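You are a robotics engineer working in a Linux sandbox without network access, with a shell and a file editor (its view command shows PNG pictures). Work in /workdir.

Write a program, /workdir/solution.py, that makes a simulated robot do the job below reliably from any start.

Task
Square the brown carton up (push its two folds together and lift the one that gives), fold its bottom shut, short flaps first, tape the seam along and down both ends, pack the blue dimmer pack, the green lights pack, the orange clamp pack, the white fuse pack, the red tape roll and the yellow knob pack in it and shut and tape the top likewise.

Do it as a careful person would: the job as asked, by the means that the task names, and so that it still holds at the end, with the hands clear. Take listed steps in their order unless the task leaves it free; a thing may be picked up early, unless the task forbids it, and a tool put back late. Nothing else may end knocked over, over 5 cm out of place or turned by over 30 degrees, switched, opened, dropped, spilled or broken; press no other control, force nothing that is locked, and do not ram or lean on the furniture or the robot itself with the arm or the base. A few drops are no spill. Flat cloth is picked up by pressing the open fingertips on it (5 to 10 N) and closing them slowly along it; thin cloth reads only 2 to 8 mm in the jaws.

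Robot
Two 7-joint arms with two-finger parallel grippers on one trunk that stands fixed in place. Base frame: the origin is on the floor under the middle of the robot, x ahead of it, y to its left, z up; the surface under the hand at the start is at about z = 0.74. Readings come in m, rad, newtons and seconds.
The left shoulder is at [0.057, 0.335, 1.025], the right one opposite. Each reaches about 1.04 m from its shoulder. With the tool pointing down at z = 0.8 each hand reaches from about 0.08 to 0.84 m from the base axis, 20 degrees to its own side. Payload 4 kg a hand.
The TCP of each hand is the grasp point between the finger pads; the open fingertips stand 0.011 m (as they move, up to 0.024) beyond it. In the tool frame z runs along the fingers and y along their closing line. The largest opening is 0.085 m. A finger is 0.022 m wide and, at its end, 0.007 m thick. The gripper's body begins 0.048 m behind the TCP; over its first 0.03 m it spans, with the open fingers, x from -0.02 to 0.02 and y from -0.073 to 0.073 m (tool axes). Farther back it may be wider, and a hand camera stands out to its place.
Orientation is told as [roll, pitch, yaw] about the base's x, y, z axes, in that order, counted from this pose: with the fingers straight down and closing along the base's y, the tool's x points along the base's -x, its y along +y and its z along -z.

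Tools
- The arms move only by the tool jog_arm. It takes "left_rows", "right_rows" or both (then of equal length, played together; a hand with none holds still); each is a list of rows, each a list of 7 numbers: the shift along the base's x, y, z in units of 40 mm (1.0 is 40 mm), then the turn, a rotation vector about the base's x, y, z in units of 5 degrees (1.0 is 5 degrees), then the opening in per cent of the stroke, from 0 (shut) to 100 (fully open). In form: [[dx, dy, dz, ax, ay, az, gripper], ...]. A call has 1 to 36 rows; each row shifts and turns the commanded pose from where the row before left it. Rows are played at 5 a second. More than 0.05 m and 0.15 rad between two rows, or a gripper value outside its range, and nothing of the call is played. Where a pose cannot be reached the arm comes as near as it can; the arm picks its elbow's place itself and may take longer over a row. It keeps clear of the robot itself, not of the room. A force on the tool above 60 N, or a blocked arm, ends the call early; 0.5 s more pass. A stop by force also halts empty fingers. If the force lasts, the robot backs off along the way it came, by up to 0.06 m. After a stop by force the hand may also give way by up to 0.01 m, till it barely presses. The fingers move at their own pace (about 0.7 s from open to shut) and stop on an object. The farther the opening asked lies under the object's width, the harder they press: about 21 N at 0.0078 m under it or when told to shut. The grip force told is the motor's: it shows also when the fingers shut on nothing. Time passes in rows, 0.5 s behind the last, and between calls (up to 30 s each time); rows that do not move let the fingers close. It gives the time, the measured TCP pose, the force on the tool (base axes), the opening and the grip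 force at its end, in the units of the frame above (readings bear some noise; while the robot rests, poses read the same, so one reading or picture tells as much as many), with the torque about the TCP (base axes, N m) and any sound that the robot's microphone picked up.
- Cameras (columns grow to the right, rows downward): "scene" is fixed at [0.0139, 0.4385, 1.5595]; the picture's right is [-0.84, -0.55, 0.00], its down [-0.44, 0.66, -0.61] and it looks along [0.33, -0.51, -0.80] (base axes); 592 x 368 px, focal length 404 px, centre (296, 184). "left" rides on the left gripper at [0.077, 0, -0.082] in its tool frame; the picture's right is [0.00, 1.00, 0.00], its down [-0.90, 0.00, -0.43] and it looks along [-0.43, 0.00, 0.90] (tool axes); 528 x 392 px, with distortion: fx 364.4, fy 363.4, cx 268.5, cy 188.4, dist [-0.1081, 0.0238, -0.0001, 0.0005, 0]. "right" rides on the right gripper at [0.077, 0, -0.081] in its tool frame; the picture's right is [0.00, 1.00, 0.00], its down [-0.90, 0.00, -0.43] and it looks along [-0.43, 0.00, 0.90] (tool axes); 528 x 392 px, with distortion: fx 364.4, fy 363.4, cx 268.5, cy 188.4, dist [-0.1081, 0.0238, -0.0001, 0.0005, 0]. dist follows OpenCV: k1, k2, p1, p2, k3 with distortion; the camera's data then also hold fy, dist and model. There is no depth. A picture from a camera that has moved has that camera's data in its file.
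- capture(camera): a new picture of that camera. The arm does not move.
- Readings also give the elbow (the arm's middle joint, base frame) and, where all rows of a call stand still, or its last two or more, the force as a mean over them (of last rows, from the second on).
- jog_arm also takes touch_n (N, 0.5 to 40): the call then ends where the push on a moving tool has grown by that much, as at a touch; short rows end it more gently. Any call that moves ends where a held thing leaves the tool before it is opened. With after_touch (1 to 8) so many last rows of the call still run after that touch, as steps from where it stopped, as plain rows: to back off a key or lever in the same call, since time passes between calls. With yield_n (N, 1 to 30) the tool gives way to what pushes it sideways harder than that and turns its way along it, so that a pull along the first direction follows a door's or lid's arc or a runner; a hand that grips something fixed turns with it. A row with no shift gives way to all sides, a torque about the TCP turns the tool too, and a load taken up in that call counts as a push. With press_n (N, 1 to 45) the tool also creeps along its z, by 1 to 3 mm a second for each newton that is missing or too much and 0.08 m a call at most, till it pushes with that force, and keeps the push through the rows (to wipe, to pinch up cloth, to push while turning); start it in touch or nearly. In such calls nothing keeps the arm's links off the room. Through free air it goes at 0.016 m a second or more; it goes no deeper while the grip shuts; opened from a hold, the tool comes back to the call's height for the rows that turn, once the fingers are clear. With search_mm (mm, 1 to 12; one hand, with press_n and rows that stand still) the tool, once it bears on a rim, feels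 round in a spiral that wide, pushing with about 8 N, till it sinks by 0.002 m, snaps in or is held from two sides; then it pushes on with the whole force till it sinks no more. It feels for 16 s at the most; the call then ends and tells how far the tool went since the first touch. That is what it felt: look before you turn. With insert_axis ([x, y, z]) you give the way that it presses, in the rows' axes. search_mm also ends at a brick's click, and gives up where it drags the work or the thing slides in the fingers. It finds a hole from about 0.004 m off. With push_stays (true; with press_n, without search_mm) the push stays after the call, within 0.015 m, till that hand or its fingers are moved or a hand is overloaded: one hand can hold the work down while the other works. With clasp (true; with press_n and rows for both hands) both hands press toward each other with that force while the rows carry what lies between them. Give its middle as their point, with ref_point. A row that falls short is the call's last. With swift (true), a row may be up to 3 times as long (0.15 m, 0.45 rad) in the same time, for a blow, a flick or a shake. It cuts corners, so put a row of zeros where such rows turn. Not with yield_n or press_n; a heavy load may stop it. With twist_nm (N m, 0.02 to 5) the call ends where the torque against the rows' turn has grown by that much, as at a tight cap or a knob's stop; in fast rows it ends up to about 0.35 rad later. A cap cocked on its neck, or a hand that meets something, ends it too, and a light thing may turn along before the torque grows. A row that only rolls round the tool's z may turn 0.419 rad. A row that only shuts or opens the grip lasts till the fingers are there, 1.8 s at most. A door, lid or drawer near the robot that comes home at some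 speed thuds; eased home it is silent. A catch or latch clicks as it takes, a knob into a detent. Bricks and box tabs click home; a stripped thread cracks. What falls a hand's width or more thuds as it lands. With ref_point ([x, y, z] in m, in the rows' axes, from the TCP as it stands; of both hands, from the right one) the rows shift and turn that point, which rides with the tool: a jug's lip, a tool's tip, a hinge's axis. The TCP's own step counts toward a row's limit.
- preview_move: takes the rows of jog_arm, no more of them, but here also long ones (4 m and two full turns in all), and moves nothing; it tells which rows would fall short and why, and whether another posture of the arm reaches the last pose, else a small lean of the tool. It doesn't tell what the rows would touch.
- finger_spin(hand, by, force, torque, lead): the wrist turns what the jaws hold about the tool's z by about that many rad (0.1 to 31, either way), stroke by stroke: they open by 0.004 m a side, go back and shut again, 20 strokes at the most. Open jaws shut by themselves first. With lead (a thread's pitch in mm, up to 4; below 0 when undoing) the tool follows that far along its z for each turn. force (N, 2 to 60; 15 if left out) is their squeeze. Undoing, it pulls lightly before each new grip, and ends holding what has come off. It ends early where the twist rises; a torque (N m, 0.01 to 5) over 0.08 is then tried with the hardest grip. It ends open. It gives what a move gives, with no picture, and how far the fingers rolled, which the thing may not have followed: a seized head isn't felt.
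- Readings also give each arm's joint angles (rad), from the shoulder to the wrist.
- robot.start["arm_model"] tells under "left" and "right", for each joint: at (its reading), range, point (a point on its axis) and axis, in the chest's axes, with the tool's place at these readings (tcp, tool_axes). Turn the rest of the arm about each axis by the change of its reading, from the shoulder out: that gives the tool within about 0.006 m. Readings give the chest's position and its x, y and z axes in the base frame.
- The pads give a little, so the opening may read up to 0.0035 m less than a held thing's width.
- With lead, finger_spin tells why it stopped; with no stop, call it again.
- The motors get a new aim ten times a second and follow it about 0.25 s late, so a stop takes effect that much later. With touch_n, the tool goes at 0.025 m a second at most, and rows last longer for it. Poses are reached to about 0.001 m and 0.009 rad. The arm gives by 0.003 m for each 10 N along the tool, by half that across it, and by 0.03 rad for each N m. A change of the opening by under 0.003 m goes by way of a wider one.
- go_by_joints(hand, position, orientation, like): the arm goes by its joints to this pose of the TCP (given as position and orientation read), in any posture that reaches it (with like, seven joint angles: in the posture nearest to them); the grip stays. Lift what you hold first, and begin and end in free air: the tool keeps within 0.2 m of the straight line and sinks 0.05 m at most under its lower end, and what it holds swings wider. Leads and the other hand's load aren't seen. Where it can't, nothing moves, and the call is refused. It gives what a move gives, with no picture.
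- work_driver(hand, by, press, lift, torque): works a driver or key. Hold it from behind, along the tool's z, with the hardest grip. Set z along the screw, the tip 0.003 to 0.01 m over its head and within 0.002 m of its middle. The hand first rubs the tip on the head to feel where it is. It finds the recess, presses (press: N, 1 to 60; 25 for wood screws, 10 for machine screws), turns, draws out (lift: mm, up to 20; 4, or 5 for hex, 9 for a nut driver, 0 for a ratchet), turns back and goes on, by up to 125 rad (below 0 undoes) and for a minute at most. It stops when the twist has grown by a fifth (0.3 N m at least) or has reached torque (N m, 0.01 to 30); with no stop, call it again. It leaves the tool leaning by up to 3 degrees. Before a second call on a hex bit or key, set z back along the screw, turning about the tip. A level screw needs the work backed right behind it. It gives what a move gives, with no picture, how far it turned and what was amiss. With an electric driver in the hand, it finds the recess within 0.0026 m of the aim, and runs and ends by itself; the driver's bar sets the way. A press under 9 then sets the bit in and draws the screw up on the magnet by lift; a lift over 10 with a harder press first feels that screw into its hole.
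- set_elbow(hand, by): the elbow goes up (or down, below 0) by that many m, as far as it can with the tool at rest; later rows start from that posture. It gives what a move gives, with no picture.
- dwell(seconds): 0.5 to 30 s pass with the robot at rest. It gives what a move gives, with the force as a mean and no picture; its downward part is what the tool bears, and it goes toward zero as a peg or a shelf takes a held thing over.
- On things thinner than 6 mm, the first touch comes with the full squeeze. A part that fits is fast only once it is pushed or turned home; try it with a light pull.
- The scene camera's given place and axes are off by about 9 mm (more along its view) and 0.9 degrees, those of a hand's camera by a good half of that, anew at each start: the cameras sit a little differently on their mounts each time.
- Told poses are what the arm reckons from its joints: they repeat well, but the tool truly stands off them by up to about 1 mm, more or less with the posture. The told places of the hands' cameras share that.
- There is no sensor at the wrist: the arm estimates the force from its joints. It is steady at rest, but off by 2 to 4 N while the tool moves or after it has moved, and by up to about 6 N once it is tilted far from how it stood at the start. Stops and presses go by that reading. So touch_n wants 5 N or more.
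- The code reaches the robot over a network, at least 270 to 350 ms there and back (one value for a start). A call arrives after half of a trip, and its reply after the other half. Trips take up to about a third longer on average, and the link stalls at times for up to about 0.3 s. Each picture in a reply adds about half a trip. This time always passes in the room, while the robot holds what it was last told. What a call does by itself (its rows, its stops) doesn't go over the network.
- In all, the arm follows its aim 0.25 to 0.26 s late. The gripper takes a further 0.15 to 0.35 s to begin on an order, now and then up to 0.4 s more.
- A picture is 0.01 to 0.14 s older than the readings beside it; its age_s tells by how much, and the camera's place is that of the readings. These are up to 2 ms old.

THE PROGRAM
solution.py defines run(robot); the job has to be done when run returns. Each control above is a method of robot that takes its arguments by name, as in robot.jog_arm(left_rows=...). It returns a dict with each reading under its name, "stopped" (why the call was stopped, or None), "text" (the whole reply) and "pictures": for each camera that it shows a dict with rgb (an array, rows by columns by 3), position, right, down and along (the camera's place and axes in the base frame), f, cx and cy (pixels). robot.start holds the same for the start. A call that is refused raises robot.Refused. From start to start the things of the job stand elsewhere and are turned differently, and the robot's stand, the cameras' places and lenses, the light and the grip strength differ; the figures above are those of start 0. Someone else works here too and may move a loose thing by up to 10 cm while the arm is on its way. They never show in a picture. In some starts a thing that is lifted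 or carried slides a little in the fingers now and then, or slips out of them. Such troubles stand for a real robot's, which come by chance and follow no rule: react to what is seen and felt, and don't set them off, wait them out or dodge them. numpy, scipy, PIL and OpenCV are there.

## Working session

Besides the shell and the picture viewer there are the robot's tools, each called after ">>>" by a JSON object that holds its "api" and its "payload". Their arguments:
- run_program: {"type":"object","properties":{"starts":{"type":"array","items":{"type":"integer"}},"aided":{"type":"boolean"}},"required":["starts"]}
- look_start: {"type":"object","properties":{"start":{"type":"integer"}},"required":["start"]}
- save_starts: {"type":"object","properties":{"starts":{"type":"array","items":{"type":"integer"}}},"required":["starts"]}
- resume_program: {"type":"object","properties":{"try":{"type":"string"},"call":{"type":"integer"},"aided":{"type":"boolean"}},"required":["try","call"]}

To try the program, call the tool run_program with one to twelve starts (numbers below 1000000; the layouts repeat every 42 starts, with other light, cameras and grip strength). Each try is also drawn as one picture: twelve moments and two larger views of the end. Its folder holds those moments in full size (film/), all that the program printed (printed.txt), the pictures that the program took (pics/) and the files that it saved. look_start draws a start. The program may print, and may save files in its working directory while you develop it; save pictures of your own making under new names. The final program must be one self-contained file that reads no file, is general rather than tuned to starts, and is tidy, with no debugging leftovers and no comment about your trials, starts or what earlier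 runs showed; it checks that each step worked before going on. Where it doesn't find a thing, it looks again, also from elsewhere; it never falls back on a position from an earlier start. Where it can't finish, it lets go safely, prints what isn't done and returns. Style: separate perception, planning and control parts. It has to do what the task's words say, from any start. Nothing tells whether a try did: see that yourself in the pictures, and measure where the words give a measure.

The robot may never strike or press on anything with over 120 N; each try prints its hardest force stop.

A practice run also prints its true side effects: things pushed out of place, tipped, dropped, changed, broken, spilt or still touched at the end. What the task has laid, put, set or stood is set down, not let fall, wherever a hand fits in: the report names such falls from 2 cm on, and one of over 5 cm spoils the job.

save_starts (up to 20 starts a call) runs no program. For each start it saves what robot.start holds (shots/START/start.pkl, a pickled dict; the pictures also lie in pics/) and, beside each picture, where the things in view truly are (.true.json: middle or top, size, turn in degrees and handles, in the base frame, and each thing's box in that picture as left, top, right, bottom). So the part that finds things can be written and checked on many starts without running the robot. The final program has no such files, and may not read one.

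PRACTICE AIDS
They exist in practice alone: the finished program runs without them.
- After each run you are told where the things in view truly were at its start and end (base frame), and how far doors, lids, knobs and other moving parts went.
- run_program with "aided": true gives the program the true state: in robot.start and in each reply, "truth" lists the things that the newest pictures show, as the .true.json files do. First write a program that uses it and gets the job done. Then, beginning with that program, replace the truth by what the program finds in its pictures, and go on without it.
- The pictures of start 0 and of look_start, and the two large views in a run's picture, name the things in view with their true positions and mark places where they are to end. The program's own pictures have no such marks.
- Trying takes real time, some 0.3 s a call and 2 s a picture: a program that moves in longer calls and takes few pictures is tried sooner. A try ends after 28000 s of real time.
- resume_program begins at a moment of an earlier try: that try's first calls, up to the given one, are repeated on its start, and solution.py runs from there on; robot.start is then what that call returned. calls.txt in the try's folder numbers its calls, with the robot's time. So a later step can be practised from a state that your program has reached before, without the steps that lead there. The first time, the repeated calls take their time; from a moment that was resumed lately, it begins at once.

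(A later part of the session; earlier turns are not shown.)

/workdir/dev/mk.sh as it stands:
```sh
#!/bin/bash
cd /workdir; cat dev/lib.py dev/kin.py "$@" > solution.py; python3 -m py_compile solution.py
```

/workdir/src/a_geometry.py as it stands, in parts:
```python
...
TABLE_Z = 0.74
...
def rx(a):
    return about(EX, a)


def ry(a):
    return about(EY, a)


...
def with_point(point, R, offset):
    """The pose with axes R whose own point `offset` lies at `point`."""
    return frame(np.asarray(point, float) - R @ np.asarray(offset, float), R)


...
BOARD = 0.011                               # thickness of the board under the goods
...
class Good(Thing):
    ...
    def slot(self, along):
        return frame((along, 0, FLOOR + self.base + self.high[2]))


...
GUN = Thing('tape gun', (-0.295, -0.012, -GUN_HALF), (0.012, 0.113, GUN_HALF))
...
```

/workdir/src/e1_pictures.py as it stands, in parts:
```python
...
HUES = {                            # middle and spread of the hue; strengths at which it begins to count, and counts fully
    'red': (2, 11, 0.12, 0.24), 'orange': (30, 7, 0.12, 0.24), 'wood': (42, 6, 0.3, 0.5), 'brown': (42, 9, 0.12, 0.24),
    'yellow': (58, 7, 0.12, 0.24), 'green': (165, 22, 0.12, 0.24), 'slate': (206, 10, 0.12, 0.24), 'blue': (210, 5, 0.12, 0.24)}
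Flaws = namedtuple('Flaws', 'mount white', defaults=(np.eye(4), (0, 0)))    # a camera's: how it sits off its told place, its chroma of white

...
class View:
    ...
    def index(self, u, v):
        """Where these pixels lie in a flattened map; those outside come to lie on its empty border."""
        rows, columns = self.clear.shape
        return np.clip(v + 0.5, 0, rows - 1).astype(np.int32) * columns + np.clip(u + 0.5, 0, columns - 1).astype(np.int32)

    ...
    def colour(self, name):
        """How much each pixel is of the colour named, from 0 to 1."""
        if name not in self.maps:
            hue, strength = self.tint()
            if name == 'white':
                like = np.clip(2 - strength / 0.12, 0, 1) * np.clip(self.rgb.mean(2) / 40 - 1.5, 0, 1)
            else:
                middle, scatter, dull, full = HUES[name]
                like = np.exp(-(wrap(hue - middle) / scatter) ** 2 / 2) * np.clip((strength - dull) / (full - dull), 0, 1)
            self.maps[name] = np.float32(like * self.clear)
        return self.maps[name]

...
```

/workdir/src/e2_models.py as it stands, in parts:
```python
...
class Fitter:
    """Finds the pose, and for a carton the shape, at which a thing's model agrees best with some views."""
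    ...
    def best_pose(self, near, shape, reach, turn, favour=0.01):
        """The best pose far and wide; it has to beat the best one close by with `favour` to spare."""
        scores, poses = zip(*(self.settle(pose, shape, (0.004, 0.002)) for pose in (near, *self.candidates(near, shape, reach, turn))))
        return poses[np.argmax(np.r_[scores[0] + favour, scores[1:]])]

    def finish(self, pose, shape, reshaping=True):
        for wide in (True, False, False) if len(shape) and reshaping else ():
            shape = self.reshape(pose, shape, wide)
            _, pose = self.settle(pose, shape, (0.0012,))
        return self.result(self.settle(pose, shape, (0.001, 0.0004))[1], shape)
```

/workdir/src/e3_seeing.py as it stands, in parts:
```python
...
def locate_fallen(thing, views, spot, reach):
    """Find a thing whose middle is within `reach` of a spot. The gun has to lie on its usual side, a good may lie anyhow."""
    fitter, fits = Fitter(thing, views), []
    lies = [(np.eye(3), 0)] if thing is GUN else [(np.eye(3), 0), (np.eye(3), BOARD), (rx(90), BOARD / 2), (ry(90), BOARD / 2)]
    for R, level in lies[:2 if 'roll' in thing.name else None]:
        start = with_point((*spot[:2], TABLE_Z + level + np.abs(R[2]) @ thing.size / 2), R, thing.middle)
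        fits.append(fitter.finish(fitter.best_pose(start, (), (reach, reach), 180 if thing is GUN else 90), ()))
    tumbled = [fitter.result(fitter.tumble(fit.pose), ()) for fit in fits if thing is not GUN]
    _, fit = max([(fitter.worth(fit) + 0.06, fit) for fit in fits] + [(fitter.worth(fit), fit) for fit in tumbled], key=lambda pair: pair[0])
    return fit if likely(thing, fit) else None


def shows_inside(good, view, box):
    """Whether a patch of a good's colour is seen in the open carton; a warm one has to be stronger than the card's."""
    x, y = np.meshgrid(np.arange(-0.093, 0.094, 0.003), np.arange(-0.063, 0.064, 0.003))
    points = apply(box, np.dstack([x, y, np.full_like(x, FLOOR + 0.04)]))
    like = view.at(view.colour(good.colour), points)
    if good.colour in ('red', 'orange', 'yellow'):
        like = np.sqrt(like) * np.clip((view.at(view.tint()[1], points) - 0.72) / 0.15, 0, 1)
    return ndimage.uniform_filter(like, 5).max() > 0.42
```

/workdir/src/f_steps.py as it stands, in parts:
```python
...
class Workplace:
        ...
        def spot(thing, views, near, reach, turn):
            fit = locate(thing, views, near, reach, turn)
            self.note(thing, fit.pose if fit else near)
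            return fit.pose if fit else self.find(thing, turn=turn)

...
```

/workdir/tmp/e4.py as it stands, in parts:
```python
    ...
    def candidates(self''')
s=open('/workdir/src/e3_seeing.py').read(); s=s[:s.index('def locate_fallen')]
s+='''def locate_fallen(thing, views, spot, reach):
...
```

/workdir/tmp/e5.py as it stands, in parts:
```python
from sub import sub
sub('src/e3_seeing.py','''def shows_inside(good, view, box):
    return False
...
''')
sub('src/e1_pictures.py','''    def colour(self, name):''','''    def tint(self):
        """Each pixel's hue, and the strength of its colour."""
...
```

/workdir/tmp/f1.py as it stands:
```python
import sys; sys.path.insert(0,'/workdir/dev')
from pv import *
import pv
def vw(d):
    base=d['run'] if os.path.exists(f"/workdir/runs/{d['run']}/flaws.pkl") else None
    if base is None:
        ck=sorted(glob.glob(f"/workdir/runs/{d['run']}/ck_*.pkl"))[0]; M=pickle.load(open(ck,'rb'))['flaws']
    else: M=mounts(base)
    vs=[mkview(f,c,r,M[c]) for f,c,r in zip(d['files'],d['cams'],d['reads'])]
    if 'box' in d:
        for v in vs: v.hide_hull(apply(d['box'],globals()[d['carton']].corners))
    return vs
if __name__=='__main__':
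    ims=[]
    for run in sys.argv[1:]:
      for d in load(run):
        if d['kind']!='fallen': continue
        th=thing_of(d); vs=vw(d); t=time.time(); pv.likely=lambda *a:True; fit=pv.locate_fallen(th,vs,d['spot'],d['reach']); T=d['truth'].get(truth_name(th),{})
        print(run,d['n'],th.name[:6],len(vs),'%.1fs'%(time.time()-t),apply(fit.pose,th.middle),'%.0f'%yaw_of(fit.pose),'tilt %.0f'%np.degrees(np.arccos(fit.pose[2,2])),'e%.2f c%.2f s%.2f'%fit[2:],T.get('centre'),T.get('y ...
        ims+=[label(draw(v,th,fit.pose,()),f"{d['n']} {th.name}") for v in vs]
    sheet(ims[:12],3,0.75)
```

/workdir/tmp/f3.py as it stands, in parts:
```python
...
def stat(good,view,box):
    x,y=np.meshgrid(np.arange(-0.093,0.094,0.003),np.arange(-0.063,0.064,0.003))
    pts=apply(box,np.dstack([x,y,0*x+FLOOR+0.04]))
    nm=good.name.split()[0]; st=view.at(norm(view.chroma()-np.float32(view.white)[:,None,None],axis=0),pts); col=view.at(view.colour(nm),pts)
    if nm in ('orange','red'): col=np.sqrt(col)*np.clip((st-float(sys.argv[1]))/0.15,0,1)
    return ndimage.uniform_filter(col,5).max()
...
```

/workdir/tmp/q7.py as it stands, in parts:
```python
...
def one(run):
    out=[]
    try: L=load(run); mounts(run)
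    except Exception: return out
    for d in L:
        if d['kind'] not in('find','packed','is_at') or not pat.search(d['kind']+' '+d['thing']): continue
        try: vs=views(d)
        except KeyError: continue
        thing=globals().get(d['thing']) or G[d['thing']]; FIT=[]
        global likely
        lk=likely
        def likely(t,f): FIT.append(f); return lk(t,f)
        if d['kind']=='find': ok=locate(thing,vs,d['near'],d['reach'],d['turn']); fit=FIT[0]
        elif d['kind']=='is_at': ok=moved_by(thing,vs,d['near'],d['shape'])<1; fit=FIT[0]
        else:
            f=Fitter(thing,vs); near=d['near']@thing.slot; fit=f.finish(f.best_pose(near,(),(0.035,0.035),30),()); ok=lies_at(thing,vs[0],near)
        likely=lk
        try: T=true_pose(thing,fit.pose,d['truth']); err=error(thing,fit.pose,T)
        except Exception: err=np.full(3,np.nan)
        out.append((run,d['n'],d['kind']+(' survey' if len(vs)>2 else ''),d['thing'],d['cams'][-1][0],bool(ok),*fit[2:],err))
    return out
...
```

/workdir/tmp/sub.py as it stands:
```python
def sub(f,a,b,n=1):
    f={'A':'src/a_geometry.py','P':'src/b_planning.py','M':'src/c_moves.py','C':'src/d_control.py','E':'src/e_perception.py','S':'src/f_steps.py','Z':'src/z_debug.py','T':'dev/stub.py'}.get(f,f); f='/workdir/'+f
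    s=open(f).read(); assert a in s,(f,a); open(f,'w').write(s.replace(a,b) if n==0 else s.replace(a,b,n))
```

```bash
cd /workdir && cat > tmp/e6.py <<'EOF'
from sub import sub
sub('src/e1_pictures.py',"'orange': (30, 7, 0.12, 0.24)","'orange': (22, 6.5, 0.12, 0.24)")
sub('src/e1_pictures.py',"'green': (165, 22","'green': (170, 20")
sub('src/e1_pictures.py',"""Flaws = namedtuple""","""DRIFT = {'orange': 11.5}            # by how much a hue grows with the colour's strength, which glare takes away
Flaws = namedtuple""")
sub('src/e1_pictures.py',"""HUES[name]
""","""HUES[name]
                middle = middle + DRIFT.get(name, 0) * strength
""")
sub('tmp/q7.py',"thing.slot","thing.slot(thing.along)")
s=open('/workdir/tmp/f3.py').read().replace("('orange','red')","('orange','red','yellow')"); open('/workdir/tmp/f3.py','w').write(s)
EOF
cd tmp && python3 e6.py && cd .. && python3 tmp/f3.py 0.72 | grep -A2 "^orange\|^yell\|^green\|059.*orange"; cat tmp/q7.py; python3 tmp/f1.py 059_start58 | grep orange | head -12
```

```text
059_start58 orange clamp pack 0.00 False
059_start58 orange clamp pack 0.00 False
059_start58 orange clamp pack 0.00 False
059_start58 white fuse pack 0.28 False
059_start58 red tape roll 0.00 False
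--
green lights pack 12 
  pos [0.86 0.89 0.89 0.91 0.92 0.92 0.93 0.94 0.94 0.95 0.96 0.98] 
  neg [0.14 0.14 0.14 0.14 0.14 0.14 0.14 0.15 0.15 0.16 0.16 0.16]
orange clamp pack 12 
  pos [0.81 0.83 0.85 0.87 0.87 0.88 0.91 0.91 0.98 0.99 0.99 0.99] 
  neg [0.02 0.04 0.12 0.17 0.17 0.19 0.2  0.24 0.24 0.26 0.27 0.32]
--
yellow knob pack 12 
  pos [0.98 0.98 0.98 0.98 0.98 0.99 0.99 0.99 0.99 0.99 0.99 0.99] 
  neg [0.13 0.15 0.15 0.2  0.2  0.21 0.22 0.23 0.25 0.26 0.26 0.26]
"""regression: replays logged finds and packed checks"""
exec(open('/workdir/dev/pv.py').read())
import multiprocessing as mp
pat=re.compile(sys.argv[1]); G={g.name:g for g in GOODS}
def one(run):
    out=[]
    try: L=load(run); mounts(run)
    except Exception: return out
    for d in L:
        if d['kind'] not in('find','packed','is_at') or not pat.search(d['kind']+' '+d['thing']): continue
        try: vs=views(d)
        except KeyError: continue
        thing=globals().get(d['thing']) or G[d['thing']]; FIT=[]
        global likely
        lk=likely
        def likely(t,f): FIT.append(f); return lk(t,f)
        if d['kind']=='find': ok=locate(thing,vs,d['near'],d['reach'],d['turn']); fit=FIT[0]
        elif d['kind']=='is_at': ok=moved_by(thing,vs,d['near'],d['shape'])<1; fit=FIT[0]
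        else:
            f=Fitter(thing,vs); near=d['near']@thing.slot(thing.along); fit=f.finish(f.best_pose(near,(),(0.035,0.035),30),()); ok=lies_at(thing,vs[0],near)
        likely=lk
        try: T=true_pose(thing,fit.pose,d['truth']); err=error(thing,fit.pose,T)
        except Exception: err=np.full(3,np.nan)
        out.append((run,d['n'],d['kind']+(' survey' if len(vs)>2 else ''),d['thing'],d['cams'][-1][0],bool(ok),*fit[2:],err))
    return out
runs=[r for r in sorted(os.listdir('/workdir/runs')) if r>=(sys.argv[2] if len(sys.argv)>2 else '051')]
with mp.Pool(2) as p: A=sum(p.map(one,runs,1),[])
for key in sorted({a[2:4] for a in A}):
    B=[a for a in A if a[2:4]==key]; v=np.array([a[6:9] for a in B]); e=np.array([norm(a[9][:2]) for a in B])
    print(*key,len(B),'ok',sum(a[5] for a in B),'e',np.percentile(v[:,0],(0,10,50)).round(2),'c',np.percentile(v[:,1],(0,10,50)).round(2),'err',np.nanpercentile(e,(50,90,100)).round(1))
    for a in B:
        if not a[5] or norm(a[9][:2])>12: print('     ',a[0][:3]+a[0][9:],a[1],a[4],a[5],np.round(a[6:9],2),a[9].round())
059_start58 263 orange 1 1.3s [0.444 0.093 0.766] -51 tilt 90 e0.53 c0.95 s1.00 [0.442, 0.092, 0.772] -52.0 90 0
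059_start58 267 orange 2 1.7s [0.442 0.092 0.773] -52 tilt 91 e0.58 c0.53 s1.00 [0.442, 0.092, 0.772] -52.0 90 0
059_start58 269 orange 1 1.2s [0.197 0.018 0.771] 89 tilt 112 e0.52 c0.05 s1.00 [0.442, 0.092, 0.772] -52.0 90 0
059_start58 271 orange 1 1.3s [0.442 0.093 0.769] -52 tilt 91 e0.58 c0.97 s1.00 [0.442, 0.092, 0.772] -52.0 90 0
059_start58 275 orange 2 1.7s [0.443 0.092 0.774] -52 tilt 92 e0.58 c0.51 s1.00 [0.442, 0.092, 0.772] -52.0 90 0
059_start58 277 orange 1 1.3s [ 0.196 -0.088  0.772] 92 tilt 111 e0.49 c0.14 s1.00 [0.442, 0.092, 0.772] -52.0 90 0
059_start58 279 orange 1 1.2s [0.293 0.039 0.775] -96 tilt 37 e0.50 c0.04 s1.00 [0.442, 0.092, 0.772] -52.0 90 0
059_start58 281 orange 1 1.3s [0.438 0.087 0.775] -50 tilt 67 e0.46 c0.92 s1.00 [0.442, 0.092, 0.772] -52.0 90 0
059_start58 285 orange 2 1.6s [0.437 0.098 0.767] -98 tilt 92 e0.44 c0.75 s1.00 [0.442, 0.092, 0.772] -52.0 90 0
059_start58 287 orange 1 1.3s [ 0.194 -0.242  0.776] -129 tilt 110 e0.46 c0.08 s1.00 [0.442, 0.092, 0.772] -52.0 90 0
059_start58 292 orange 1 1.2s [0.443 0.093 0.766] -51 tilt 90 e0.53 c0.94 s1.00 [0.442, 0.092, 0.772] -52.0 90 0
059_start58 296 orange 2 1.7s [0.437 0.098 0.767] -110 tilt 93 e0.43 c0.80 s1.00 [0.442, 0.092, 0.772] -52.0 90 0
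```

```bash
cd /workdir && cat > tmp/e7.py <<'EOF'
from sub import sub
sub('src/e3_seeing.py',"max() > 0.42","max() > 0.6")
s=open('/workdir/src/e3_seeing.py').read(); a=s.index("    fitter, fits = Fitter(thing, views), []"); b=s.index("    tumbled = ")
s=s[:a]+'''    fitter, turn = Fitter(thing, views), 180 if thing is GUN else 90
    lies = [(np.eye(3), 0)] if thing is GUN else [(np.eye(3), 0), (np.eye(3), BOARD), (rx(90), BOARD / 2), (ry(90), BOARD / 2)]
    starts = [with_point((*spot[:2], TABLE_Z + level + np.abs(R[2]) @ thing.size / 2), R, thing.middle) for R, level in lies]
    if reach < 0.05:        # which thing it is has been settled, and glare on it is not to mislead
        fitter.colour_weight = 0.2
    fits = [fitter.finish(fitter.best_pose(start, (), (reach, reach), turn), ()) for start in starts[:2 if 'roll' in thing.name else None]]
'''+s[b:]
open('/workdir/src/e3_seeing.py','w').write(s)
EOF
cd tmp && python3 e7.py && cd .. && python3 tmp/f1.py 057_start58 058_start58 059_start58 | awk '$4==2 || $5==2' | cut -c1-140; (python3 tmp/q7.py "orange|green|TAPED" 052 > tmp/q7.out 2>&1 &)
```

```text
057_start58 203 blue d 2 1.7s [0.49  0.143 0.771] 94 tilt 0 e0.53 c0.95 s1.00 [0.49, 0.143, 0.771] -86.0 0 0
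057_start58 230 green  2 1.7s [ 0.473 -0.047  0.768] 56 tilt 26 e0.50 c0.60 s1.00 [0.473, -0.046, 0.769] -123.0 24 0
057_start58 255 green  2 1.7s [ 0.473 -0.048  0.767] 56 tilt 26 e0.50 c0.60 s1.00 [0.473, -0.046, 0.769] -123.0 24 0
057_start58 280 green  2 1.5s [ 0.473 -0.047  0.767] 56 tilt 26 e0.50 c0.60 s1.00 [0.473, -0.046, 0.769] -123.0 24 0
058_start58 203 blue d 2 1.8s [0.434 0.2   0.769] -56 tilt 13 e0.57 c0.87 s1.00 [0.434, 0.2, 0.769] 124.0 167 0
058_start58 270 red ta 2 1.3s [ 0.349 -0.044  0.749] 9 tilt 0 e0.57 c0.91 s1.00 [0.348, -0.043, 0.749] -94.0 0 0
059_start58 203 blue d 2 1.7s [0.491 0.142 0.771] -86 tilt 0 e0.42 c0.91 s1.00 [0.491, 0.143, 0.771] -86.0 0 0
059_start58 230 green  2 1.7s [0.483 0.002 0.771] 81 tilt 0 e0.47 c0.79 s1.00 [0.483, 0.002, 0.771] -100.0 0 0
059_start58 267 orange 2 1.5s [0.443 0.092 0.773] -52 tilt 91 e0.59 c0.52 s1.00 [0.442, 0.092, 0.772] -52.0 90 0
059_start58 275 orange 2 1.6s [0.443 0.092 0.773] -52 tilt 91 e0.59 c0.48 s1.00 [0.442, 0.092, 0.772] -52.0 90 0
059_start58 285 orange 2 1.4s [0.443 0.092 0.773] -52 tilt 91 e0.59 c0.47 s1.00 [0.442, 0.092, 0.772] -52.0 90 0
059_start58 296 orange 2 1.5s [0.443 0.092 0.773] -52 tilt 90 e0.60 c0.48 s1.00 [0.442, 0.092, 0.772] -52.0 90 0
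059_start58 304 orange 2 1.6s [0.443 0.092 0.772] -52 tilt 91 e0.59 c0.49 s1.00 [0.442, 0.092, 0.772] -52.0 90 0
059_start58 314 orange 2 1.7s [0.443 0.093 0.774] -51 tilt 91 e0.59 c0.50 s1.00 [0.442, 0.092, 0.772] -52.0 90 0
059_start58 325 orange 2 1.6s [0.443 0.092 0.773] -51 tilt 91 e0.59 c0.53 s1.00 [0.442, 0.092, 0.772] -52.0 90 0
059_start58 331 orange 2 1.5s [0.443 0.092 0.772] -52 tilt 91 e0.56 c0.31 s1.00 [0.442, 0.092, 0.772] -52.0 90 0
059_start58 337 orange 2 1.7s [0.443 0.092 0.773] -52 tilt 91 e0.59 c0.48 s1.00 [0.442, 0.092, 0.772] -52.0 90 0
059_start58 345 orange 2 1.6s [0.443 0.092 0.773] -51 tilt 91 e0.56 c0.28 s1.00 [0.442, 0.092, 0.772] -52.0 90 0
059_start58 368 white  2 1.5s [0.394 0.    0.762] 83 tilt 0 e0.57 c0.78 s1.00 [0.394, 0.001, 0.762] -98.0 0 0
059_start58 405 red ta 2 1.2s [0.292 0.14  0.76 ] 2 tilt 0 e0.57 c0.94 s1.00 [0.292, 0.141, 0.76] -91.0 0 0
059_start58 432 yellow 2 1.6s [0.293 0.034 0.765] 83 tilt 0 e0.52 c0.96 s1.00 [0.293, 0.035, 0.765] -97.0 0 0
```

```bash
cd /workdir && ls && cat tmp/q7.out | tail -40 && wc -l src/*.py && cat mk.sh final.sh
```

```text
__pycache__
cheat.txt
ck
dd.sh
dev
dig.sh
drop.txt
dry.sh
dryall.sh
final.sh
last.txt
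mk.sh
old
pics
resume.txt
runs
shots
show.sh
solution.py
src
start0
tmp
   231 src/a_geometry.py
   391 src/b_planning.py
   333 src/c_moves.py
   197 src/d_control.py
   163 src/e1_pictures.py
   258 src/e2_models.py
    97 src/e3_seeing.py
   675 src/f_steps.py
   107 src/z_debug.py
  2452 total
#!/bin/bash
# builds the development solution
cd /workdir; cat src/[a-d]_*.py src/e[0-9]_*.py src/f_steps.py dev/stub.py src/z_debug.py $1 > solution.py; python3 -m py_compile solution.py
#!/bin/bash
# builds the final solution
cd /workdir; cat src/[a-d]_*.py src/e[0-9]_*.py src/f_steps.py | grep -vE "^\s*(say|report)\(" > tmp/final.py
cp tmp/final.py ${1:-solution.py}; python3 -m py_compile tmp/final.py; grep -nE "\bsay\(|report\(|SPY|traceback" tmp/final.py; wc -l tmp/final.py
```

```bash
cd /workdir && cat src/f_steps.py | head -520
```

```text
# ---------------------------------------------------------------- the steps

TRIES = 3
Loan = namedtuple('Loan', 'thing home way opening')     # a thing in a hand, where it belongs, and how to set it down there


class Workplace:
    """What is known of where the things are, and the looking and reaching that all steps share."""

    def __init__(self, robot):
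        self.room = Room()
        self.planner = Planner(robot.start, self.room)
        self.arms = Arms(robot, self.planner)
        self.flaws = dict.fromkeys(HANDS, Flaws())
        self.poses = {}
        self.carton, self.shape = FLAT, usual_shape(FLAT)
        self.sight, self.fit = None, None                   # the view in which a thing was last found, and how well
        self.loan = None
        self.disorder = False                               # whether a good has fallen into the carton out of its place

    @property
    def box(self):
        return self.poses['carton']

    def note(self, thing, pose, shape=None):
        self.poses[thing.name] = pose
        self.room.put(thing.name, pose @ frame(thing.middle), thing.size)
        if thing.name == 'carton':
            self.carton, self.shape = thing, usual_shape(thing) if shape is None else shape

    def free_hands(self):
        return [hand for hand in HANDS if hand not in self.arms.holding]

    def park(self, *hands):
        for hand in hands:
            self.arms.approach(parking(hand, place(self.poses.get('carton', frame()))), opening=None if hand in self.arms.holding else STROKE)

    def approach(self, moves, touches=(), opening=None, busy=()):
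        """Go to the start of a move; if there is no way, get the free hands out of the way first."""
        ways = self.arms.approach(moves, touches, opening)
        if ways is None:
            self.park(*(hand for hand in self.free_hands() if hand not in busy))
            ways = self.arms.approach(moves, touches, opening)
        if ways is None:
            raise Trouble('the arms find no way to do it')
        return ways

    # -------- looking

    def view(self, camera):
        arms = self.arms
        view = View(arms.picture(camera), self.flaws[camera])
        for hand in HANDS:
            if hand == camera:
                for corners in finger_hulls(arms.width(hand)):
                    view.hide_hull(apply(arms.pose(hand), corners))
            else:
                view.hide_balls(self.planner.chains[hand].balls(arms.joints(hand), arms.load[hand]))
        return view

    def look_down(self, point, distance, yaw, hands=HANDS):
        hand, = self.approach([viewing(h, point, distance, yaw) for h in hands if h in self.free_hands()], opening=STROKE)
        return self.view(hand)

    def look_at(self, thing, pose, hands=HANDS, attempt=0):
        """A view from above of a thing at a pose; each further attempt is from elsewhere, and takes in more."""
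        point = vec(*apply(pose, thing.middle)[:2], apply(pose, thing.corners).max(0)[2])
        distance = 0.18 + 0.7 * thing.size.max() + 0.03 * attempt
        return self.look_down(point, distance, yaw_of(pose) + 90 * (thing is FLAT) + 40 * attempt, hands)

    def find(self, thing, hands=HANDS, turn=25):
        """Look where the thing should be; what is not as expected has to be borne out by a look from elsewhere."""
        near, views = self.poses[thing.name], []
        for attempt in range(TRIES + 2):
            views = views[-1:] + [self.look_at(thing, near, hands, attempt)]
            fit = locate(thing, views, near, (0.115 + 0.03 * attempt,) * 2, min(90, turn + 15 * attempt))
            if fit:
                self.note(thing, fit.pose, fit.shape)
                if fit.seen > 0.7 and distance_of(thing, fit.pose, near) < 0.02:
                    self.sight, self.fit = views[-1], fit
                    return fit.pose
                near = fit.pose
        raise Trouble(f'the {thing.name} is not to be seen as it should be')

    def search(self, thing):
        """Look over the table for a thing that has slipped away, from where the hand was on."""
        def look(point, distance, yaw):
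            view = self.look_down(point, distance + 0.5 * thing.size.max(), yaw)
            view.hide_hull(apply(self.box, self.carton.corners))
            return view

        fall = vec(*place(self.arms.last_held)[:2], TABLE_Z)
        grid = [vec(self.room.front_x + x, self.room.wall_y + y, TABLE_Z) for x in (0.1, 0.28) for y in np.arange(0.12, 1.0, 0.17)]
        spots = [fall] + sorted(grid, key=lambda spot: norm(spot - fall))[:7]
        for spot in (spot for spot in spots if outside(self.carton, self.box, spot) > 0.02):
            with contextlib.suppress(Trouble):
                fit = locate_fallen(thing, [look(spot, 0.3, 90)], spot, 0.15)
                if fit:
                    spot = apply(fit.pose, thing.middle)
                    away = unit((spot - place(self.box)) * (1, 1, 0))
                    views = [look(spot + rz(a) @ away * 0.07, 0.22, atan2(away[1], away[0]) + a) for a in (60, -60)]
                    fit = locate_fallen(thing, views, spot, 0.03)
                if fit:
                    self.note(thing, fit.pose)
                    return fit.pose
        raise Trouble(f'the {thing.name} has slipped away and is not to be found')

    def reach_for(self, thing, moves, touches, opening, hands=HANDS):
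        """Go to the start of the move that `moves` lays out for the thing's pose, and see that it is still there."""
        exact = tolerance = 0.011 if isinstance(thing, Carton) else 0.006
        for _ in range(TRIES + 1):
            pose = self.poses[thing.name]
            ways = self.approach(moves(pose), touches, opening)
            views = [self.view(hand) for hand in ways if hand in self.free_hands()]
            moved = moved_by(thing, views, pose, self.shape if thing.name == 'carton' else ())
            if moved <= tolerance:
                return ways
            if distance_of(thing, self.find(thing, hands), pose) < 0.7 * exact:
                tolerance = moved + exact       # it only seemed so from close by
        raise Trouble(f'the {thing.name} does not stay in its place')

    def survey(self):
        """Look over the table from many sides, which also tells the flaws of the hands' cameras; note what stands on it."""
        views = {hand: [] for hand in HANDS}

        def look(**sights):
            moves = {hand: surveying((x, y, TABLE_Z), yaw, pitch) for hand, (x, y, yaw, pitch) in sights.items()}
            both = self.arms.approach(moves, opening=STROKE)
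            for hand in moves:
                if both or self.arms.approach({hand: moves[hand]}, opening=STROKE):
                    views[hand].append(self.view(hand))

        def find_table(calibrated=False):
            for hand in HANDS:
                self.flaws[hand] = Flaws(mount_error(views[hand]) if calibrated else np.eye(4), white_of(hand, views[hand]))
                for view in views[hand]:
                    view.allow_for(self.flaws[hand])
            seen = views['left'] + views['right']
            front = table_front(seen)
            end = front and table_end(seen, front)
            if end:
                self.room.front_x, self.room.wall_y = front, end + 0.02
            return bool(end)

        for ahead in (0.0, 0.12, 0.24):
            look(left=(0.4 + ahead, 0.06, 0, 0), right=(0.4 + ahead, -0.37, 0, 0))
            look(left=(0.32 + ahead, 0.06, 180, 10), right=(0.38 + ahead, -0.7, -90, -18))
            look(right=(0.32 + ahead, -0.42, 180, 10))
            if find_table():
                break
        else:
            raise Trouble("the table's corner is not to be seen")
        for yaw, pitch in ((90, 0), (180, 10), (-90, 0), (0, -20)):
            x, y = self.room.front_x + 0.2, self.room.wall_y
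            look(left=(x, y + 0.83, yaw, pitch), right=(x, y + 0.36, -yaw, pitch))
        find_table(calibrated=True)
        self.find_things(views['left'][-5:], views['right'][-5:])

    def find_things(self, left, right):
        """Go through the views of each side for what stands there; what they don't show gets a look of its own."""
        def spot(thing, views, near, reach, turn):
            fit = locate(thing, views, near, reach, turn)
            self.note(thing, fit.pose if fit else near)
            return fit.pose if fit else self.find(thing, turn=turn)

        x, y = self.room.front_x, self.room.wall_y
        self.room.put('clutter', frame((x + 0.45, y + 1.2, TABLE_Z)), (0.34, 0.44, 0.18))
        leaflet = spot(LEAFLET, left + right, stand(x + 0.36, y + 0.53, 0, LEAFLET), (0.1, 0.15), 20)
        self.room.put(LEAFLET.name, leaflet @ frame(R=ry(LEAN)) @ frame((0.06, 0, 0.14)), (0.12, 0.44, 0.34))
        spot(FLAT, left + right, stand(x + 0.18, y + 0.62, 0, FLAT), (0.12, 0.2), 40)
        spot(GUN, right, stand(x + 0.35, y + 0.2, 0, GUN), (0.15, 0.17), 45)
        board = spot(GOODS_BOARD, left, stand(x + 0.18, y + 0.87, 45, GOODS_BOARD), (0.13, 0.17), 90)
        for good in GOODS:
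            spot(good, left, stand(*place(board)[:2], 0, good, TABLE_Z + BOARD), (0.17, 0.17), 90)

    # -------- choosing where to work

    def clearance(self, thing, pose):
        """Cost of the thing standing so near to other things, or to the table's edge."""
        points = apply(pose, thing.low + thing.size * np.array(list(itertools.product(np.linspace(0, 1, 5), repeat=3))))
        gap = self.room.gap(np.column_stack([points, np.zeros(len(points))]), ('table', 'carton')).min()
        return shortfall(gap, 0.04, 0.008, 0.03) + shortfall(points[:, 0].min() - self.room.front_x, 0.025, -0.01, 0.03)

    def easiest(self, thing, spots, costs, count=1):
        """The best spots for the carton: `costs` yields, part by part, the cost of the work at a spot."""
        best = []
        for pose in spots:
            total, bound = self.clearance(thing, pose), best[-1][0] if len(best) == count else BARRED
            for cost in costs(pose) if total < bound else ():
                total += cost
                if total >= bound:
                    break
            if total < bound:
                best = sorted(best + [(total, pose)], key=lambda pair: pair[0])[:count]
        if not best:
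            raise Trouble('there is no room on the table that the arms reach')
        return [pose for _, pose in best]

    def spots(self, thing, yaws):
        xs = self.room.front_x + np.arange(0.1, 0.3, 0.02)
        ys = self.room.wall_y + np.arange(0.38, 0.72, 0.025)
        return [stand(x, y, yaw, thing) for x in xs for y in ys for yaw in yaws]

    def station(self, thing):
        """Where the carton is best shut and taped."""
        tape = taping()
        moves = [short_flaps(self.shape, thing is TUBE), straddling(), steadying(), long_flaps(self.shape),
                 reaching_sides() if thing is TUBE else keeping_short_flaps()]

        def costs(pose):
            if thing is OPEN:
                yield max(shortfall(outside(thing, pose, place(self.poses[good.name])), 0.11, 0.05, 0.04) for good in GOODS)
            yield 2 * self.planner.ease_of(placed(tape, pose), ('carton', 'tape gun'), GUN_LOAD)
            for move in moves:
                yield self.planner.ease_of(placed(move, pose), ('carton',))

        def tape_cost(pose):
            return self.planner.rate_pair(placed(starting_tape(), pose), ('carton', 'tape gun'), {'left': NO_LOAD, 'right': GUN_LOAD})

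        return min(self.easiest(thing, self.spots(thing, range(0, 71, 5)), costs, 12), key=lambda pose: sum(costs(pose)) + tape_cost(pose))

    # -------- holding things, and mishaps

    def grip(self, ways, width, opening=0):
        """Come down round a thing from above, and shut the fingers on it."""
        hand, = ways
        self.arms.follow(ways, 'above').play()
        if self.arms.follow(ways, 'grip', 0.05).play(touch_n=12):
            raise Trouble('the fingers meet something on their way down')
        self.arms.grasp(hand, width, opening)
        report(self.arms, 'gripped')

    def slipped(self, thing):
        """Whether the thing was taken up, and has not been seen to its place since."""
        return self.loan is not None and self.loan.thing is thing

    def put_back(self):
        """Set what a hand holds down where it belongs."""
        arms = self.arms
        for hand in list(arms.holding):
            thing, home, way, opening = self.loan
            ways = self.approach({hand: [way]}, ('table', thing.name, *AMONG_GOODS))
            arms.follow(ways, 'above', 0.12).follow(ways, 'lower', 0.04)
            arms.release(hand, opening)
            arms.follow(ways, 'clear').play()
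            self.note(thing, home)
            self.loan = None

    def recover(self):
        self.arms.draw_back()
        with contextlib.suppress(Lost):
            self.put_back()

    def give_up(self):
        """Leave the hands empty and clear; what can't be put back is lowered till it rests."""
        with contextlib.suppress(Trouble):
            self.recover()
        with contextlib.suppress(Trouble):
            for hand in list(self.arms.holding):
                aim = self.arms.aim[hand]
                self.arms.move({hand: raised(aim, TABLE_Z - place(aim)[2])}, 0.05, touch_n=8)
                self.arms.release(hand, STROKE)
                self.arms.draw_back()
            self.park(*HANDS)

    @contextlib.contextmanager
    def changing(self, thing, goal, check=None):
        """Round a move that is to leave the carton as `thing` at `goal`; afterwards, see that it has."""
        def unlike_before():
            rival = locate(before, [self.sight], was, (0.115, 0.115), 25)
            if rival and rival.edges > self.fit.edges + 0.05:
                raise Trouble('the carton is still as it was')

        before, was = self.carton, self.box
        try:
            yield
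        except Trouble as trouble:
            print(f'A move was cut short: {trouble}.')
            self.recover()
        self.note(thing, goal)
        try:
            self.find(thing)
            (check or unlike_before)()
        except Trouble:
            self.note(before, was)
            raise


class Job(Workplace):
    """The steps of the job. Each sees to it that it worked, and can be taken up again after a mishap."""

    # -------- squaring and moving the carton

    def lay_ready(self):
        """Slide the flat carton to where there is room to square it."""
        move = squaring()
        for _ in range(TRIES):
            flat = self.find(FLAT)
            spots = [flat] + [stand(self.room.front_x + x, self.room.wall_y + y, 0, FLAT)
                              for x in np.arange(0.12, 0.22, 0.015) for y in np.arange(0.55, 0.68, 0.015)]

            def costs(pose):
                yield self.clearance(LYING, pose @ SQUARED) + (0 if pose is flat else 0.6) + abs(yaw_of(pose)) / 12
                yield self.planner.ease_of(placed(move, pose), ('carton', 'table'))

            goal, = self.easiest(FLAT, spots, costs)
            if offset(goal, flat) < 0.012:
                return
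            ways = self.reach_for(FLAT, lambda pose: dragging(pose, goal), ('carton', 'table'), STROKE)
            self.arms.follow(ways, 'above').follow(ways, 'press', 0.04).play()
            report(self.arms, 'pressed')
            self.arms.follow(ways, 'drag', 0.08, 0.3).pause(ways, 1).follow(ways, 'clear', 0.15).play()
            self.note(FLAT, goal)
        raise Trouble('the flat carton does not slide into place')

    def push_folds(self):
        """Push the folds together, at another height if need be, till the force tells that one gives."""
        arms = self.arms
        for higher in (0, 0.0015, -0.0015, 0.003):
            self.lay_ready()
            ways = self.reach_for(FLAT, lambda pose: placed(squaring(higher), pose), ('carton', 'table'),
                                  {'left': CLASP_OPENING, 'right': STROKE})
            across = self.box[:3, 1]
            arms.follow(ways, 'above').follow(ways, 'down', 0.06).play()
            report(arms, 'down')
            idle = arms.squeeze(across)
            arms.follow(ways, 'push', 0.03).play()
            report(arms, 'push')
            arms.follow(ways, 'open', 0.03).play()
            report(arms, 'open')
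            if 3 < arms.squeeze(across) - idle < 28:
                return ways
            arms.move({h: shifted(arms.aim[h], across * 0.04 * SIDE[h]) for h in HANDS}, 0.06)
            arms.follow(ways, 'hover').play()
        raise Trouble('its fold does not rise')

    def square_up(self):
        ways = self.push_folds()
        with self.changing(LYING, self.box @ SQUARED):
            self.arms.follow(ways, 'rise', 0.07).follow(ways, 'level', 0.05, 0.5).follow(ways, 'leave')
            self.arms.follow(ways, 'over', 0.07).pause(HANDS, 10).follow(ways, 'back', 0.1).play()

    def carry(self, moves, thing):
        """Do a two-handed carry, after which the carton should be `thing`."""
        arms = self.arms
        ways = self.reach_for(self.carton, moves, ('carton',), CLASP_OPENING)
        with self.changing(thing, ways['left'].goal):
            arms.follow(ways, 'near').follow(ways, 'clasp', 0.05).play()
            report(arms, 'clasped')
            arms.follow(ways, 'course', 0.12, 0.5).follow(ways, 'land', 0.04).play()
            report(arms, 'landed')
            arms.follow(ways, 'part', 0.05).follow(ways, 'clear').play()

    def stand_up(self):
        station = self.station(TUBE)

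        def costs(pose):
            yield 3 * norm(place(pose) - place(station)) + 3 * norm(place(pose) - place(self.box))
            yield self.planner.ease_of(standing_up(self.box, pose), ('carton',))

        if self.carton is LYING:
            goals = self.easiest(TUBE, self.spots(TUBE, (85,)), costs, 3)
            self.carry(lambda pose: [standing_up(pose, goal) for goal in goals], TUBE)
        self.swing_to(station)

    def turn_over(self):
        def costs(pose):
            yield 3 * norm(place(pose) - place(self.box)) + self.clearance(TUBE, pose @ frame(R=ry(90)))
            yield self.planner.ease_of(turning_over(self.box, pose), ('carton',))

        if self.carton is BOTTOM_TAPED:
            middles = self.easiest(BOTTOM_TAPED, self.spots(BOTTOM_TAPED, (-20, -5, 10, 25)), costs, 3)
            self.carry(lambda pose: [turning_over(pose, middle) for middle in middles], OPEN)
        self.swing_to(self.station(OPEN))
        self.spread_long_flaps()

    def swing_to(self, goal):
        arms, lift = self.arms, 0.01 if self.carton.shut else 0.03
        for _ in range(TRIES):
            ways = self.reach_for(self.carton, lambda pose: swinging(pose, goal, lift), ('carton',), 0.045)
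            hand, = ways
            arms.follow(ways, 'pinch', 0.1).play()
            try:
                arms.grasp(hand, CARD)
                report(arms, 'pinched')
                arms.follow(ways, 'lift', 0.05).follow(ways, 'course', 0.1, 0.5).follow(ways, 'land', 0.05).play()
                self.note(self.carton, goal)
            finally:
                arms.release(hand, 0.04)
            arms.follow(ways, 'clear').play()
            if offset(self.find(self.carton), goal) < 0.03:
                return
        raise Trouble('the carton does not come to where it can be shut')

    # -------- the flaps

    def look_at_carton(self, state):
        self.note(state, self.box)
        self.park('right')
        self.find(state, ('left',))

    def spread_long_flaps(self):
        ways = self.reach_for(self.carton, lambda pose: placed(spreading(self.shape), pose), ('carton',), 0)
        self.arms.follow(ways, 'inside', 0.1).follow(ways, 'spread', 0.06).pause(HANDS, 3).play()
        report(self.arms, 'spread')
        self.arms.follow(ways, 'back', 0.12).play()
        self.look_at_carton(self.carton)

    def fold(self, state, push):
        """Push flaps in, again if need be, till the carton is seen in the state wanted."""
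        for _ in range(TRIES):
            push()
            self.look_at_carton(state)
            if (self.shape - usual_shape(state))[1:].min() > -22:
                return
        raise Trouble('its flaps do not stay folded')

    def push_short_flaps(self):
        """Both hands push at once, so that the light carton stays where it is."""
        arms, caught = self.arms, False
        for _ in range(TRIES):
            if caught or self.shape[2::2].max() > -3:
                self.spread_long_flaps()
            ways = self.reach_for(self.carton, lambda pose: placed(short_flaps(self.shape, not self.carton.shut), pose), ('carton',), 0)
            arms.follow(ways, 'beside').play()
            caught = arms.follow(ways, 'start').play(touch_n=12)
            report(arms, 'start')
            if not caught:
                arms.follow(ways, 'fold', 0.07).pause(HANDS, 20).follow(ways, 'back', 0.12).play()
                return
            arms.follow(ways, 'beside', 0.06).follow(ways, 'hover').play()
        raise Trouble('its short flaps catch on the long ones')

    def push_flaps(self, ways):
        return self.arms.follow(ways, 'beside').follow(ways, 'start', 0.07).follow(ways, 'fold', 0.07)

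    def push_long_bottom_flaps(self):
        ways = self.reach_for(self.carton, lambda pose: placed(long_flaps(self.shape), pose), ('carton',), 0)
        self.push_flaps(ways).pause(HANDS, 10).follow(ways, 'back', 0.12).play()

    def push_long_top_flaps(self):
        """The left hand keeps the short flaps down till the first long one lies on them."""
        arms = self.arms
        keep = self.reach_for(self.carton, lambda pose: placed(keeping_short_flaps(), pose), ('carton',), STROKE, ('left',))
        arms.follow(keep, 'press', 0.08).play()
        report(arms, 'kept')
        right = self.approach(placed(long_flaps(self.shape, ('right',)), self.box), ('carton',), 0, busy=keep)
        self.push_flaps(right).follow(keep, 'hover', 0.15).play()
        left = self.approach(placed(long_flaps(self.shape, ('left',)), self.box), ('carton',), 0, busy=right)
        self.push_flaps(left).pause(left, 10).play()
        report(arms, 'long')
        arms.follow({**left, **right}, 'back', 0.12).play()

    # -------- the tape

    def take_gun(self):
        """If the gun has slipped away before, it is still to go back where it lay at first."""
        arms = self.arms
        if self.slipped(GUN):
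            self.search(GUN)
        else:
            self.find(GUN, ('right',))
        ways = self.reach_for(GUN, lambda pose: placed(taking_gun(), pose), ('tape gun', 'table'), GUN_OPENING, ('right',))
        self.grip(ways, HANDLE, HANDLE - 0.0035)
        home = self.loan.home if self.slipped(GUN) else self.poses[GUN.name]
        self.loan = Loan(GUN, home, laying_gun().at(home), GUN_OPENING)
        arms.follow(ways, 'swivel', 0.05).play()
        arms.grasp('right', HANDLE)
        arms.follow(ways, 'lift', 0.1).play()
        report(arms, 'lifted')
        self.room.drop(GUN.name)
        arms.load['right'] = GUN_LOAD

    def press_on(self, goal, inward, lag):
        """Move the gun to `goal`, and on till its roller lags so far behind its aim. Returns the extra shift."""
        extra = 0.0
        for _ in range(TRIES):
            self.arms.move({'right': shifted(goal, inward * extra)}, 0.03)
            missing = lag - self.arms.lag('right', place(inverse(GUN_GRIP))) @ inward
            say('lag', round(lag - missing, 4), round(extra, 4))
            if abs(missing) < 0.0015:
                break
            extra = np.clip(extra + missing, -0.006, 0.012)
        return frame(inward * extra)

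    def run_tape(self, hold, gun):
        """The left hand holds the flaps down ahead of the gun at first, and steadies the carton behind it later."""
        arms, box = self.arms, self.box
        along, across = box[:3, 0], box[:3, 1]
        middle, near = gun.then
        arms.move({'left': hold['press'][0]}, 0.06)
        report(arms, 'straddled')
        arms.move({'right': gun['beside']}, 0.08)
        arms.heard.clear()
        extra = self.press_on(gun['press'][0], -along, 0.0095)
        report(arms, 'far')
        arms.add({'right': extra @ gun['leg']}, 0.04).add({'right': extra @ gun['corner']}, 0.03).move({'right': gun['along']}, 0.05)
        report(arms, 'half')
        arms.add({'left': [raised(arms.aim['left'], 0.035), shifted(raised(arms.aim['left'], 0.06), across * 0.18)]}, 0.15)
        arms.set_elbow_for('right', middle, ('carton',))
        arms.move({'right': middle['along']}, 0.05, 0.3)
        report(arms, 'along')
        arms.set_elbow_for('right', near, ('carton',))
        steady = self.approach(placed(steadying(), box), ('carton',), HOLD_OPENING)
        arms.follow(steady, 'press', 0.05).play()
        report(arms, 'steadied')
        arms.move({'right': near['corner']}, 0.03)
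        extra = self.press_on(near['press'][0], along, 0.006)
        report(arms, 'near')
        arms.move({'right': extra @ near['leg']}, 0.03)
        report(arms, 'leg')
        say('HEARD', ''.join(sound[0] for sound in arms.heard))
        arms.heard.clear()
        for pose in near['cut']:
            if 'snap' not in arms.heard:
                arms.move({'right': extra @ pose}, 0.03, 0.2)
                report(arms, 'cut')
        arms.add({'right': near['leave']}, 0.06).follow(steady, 'hover', 0.1).play()
```

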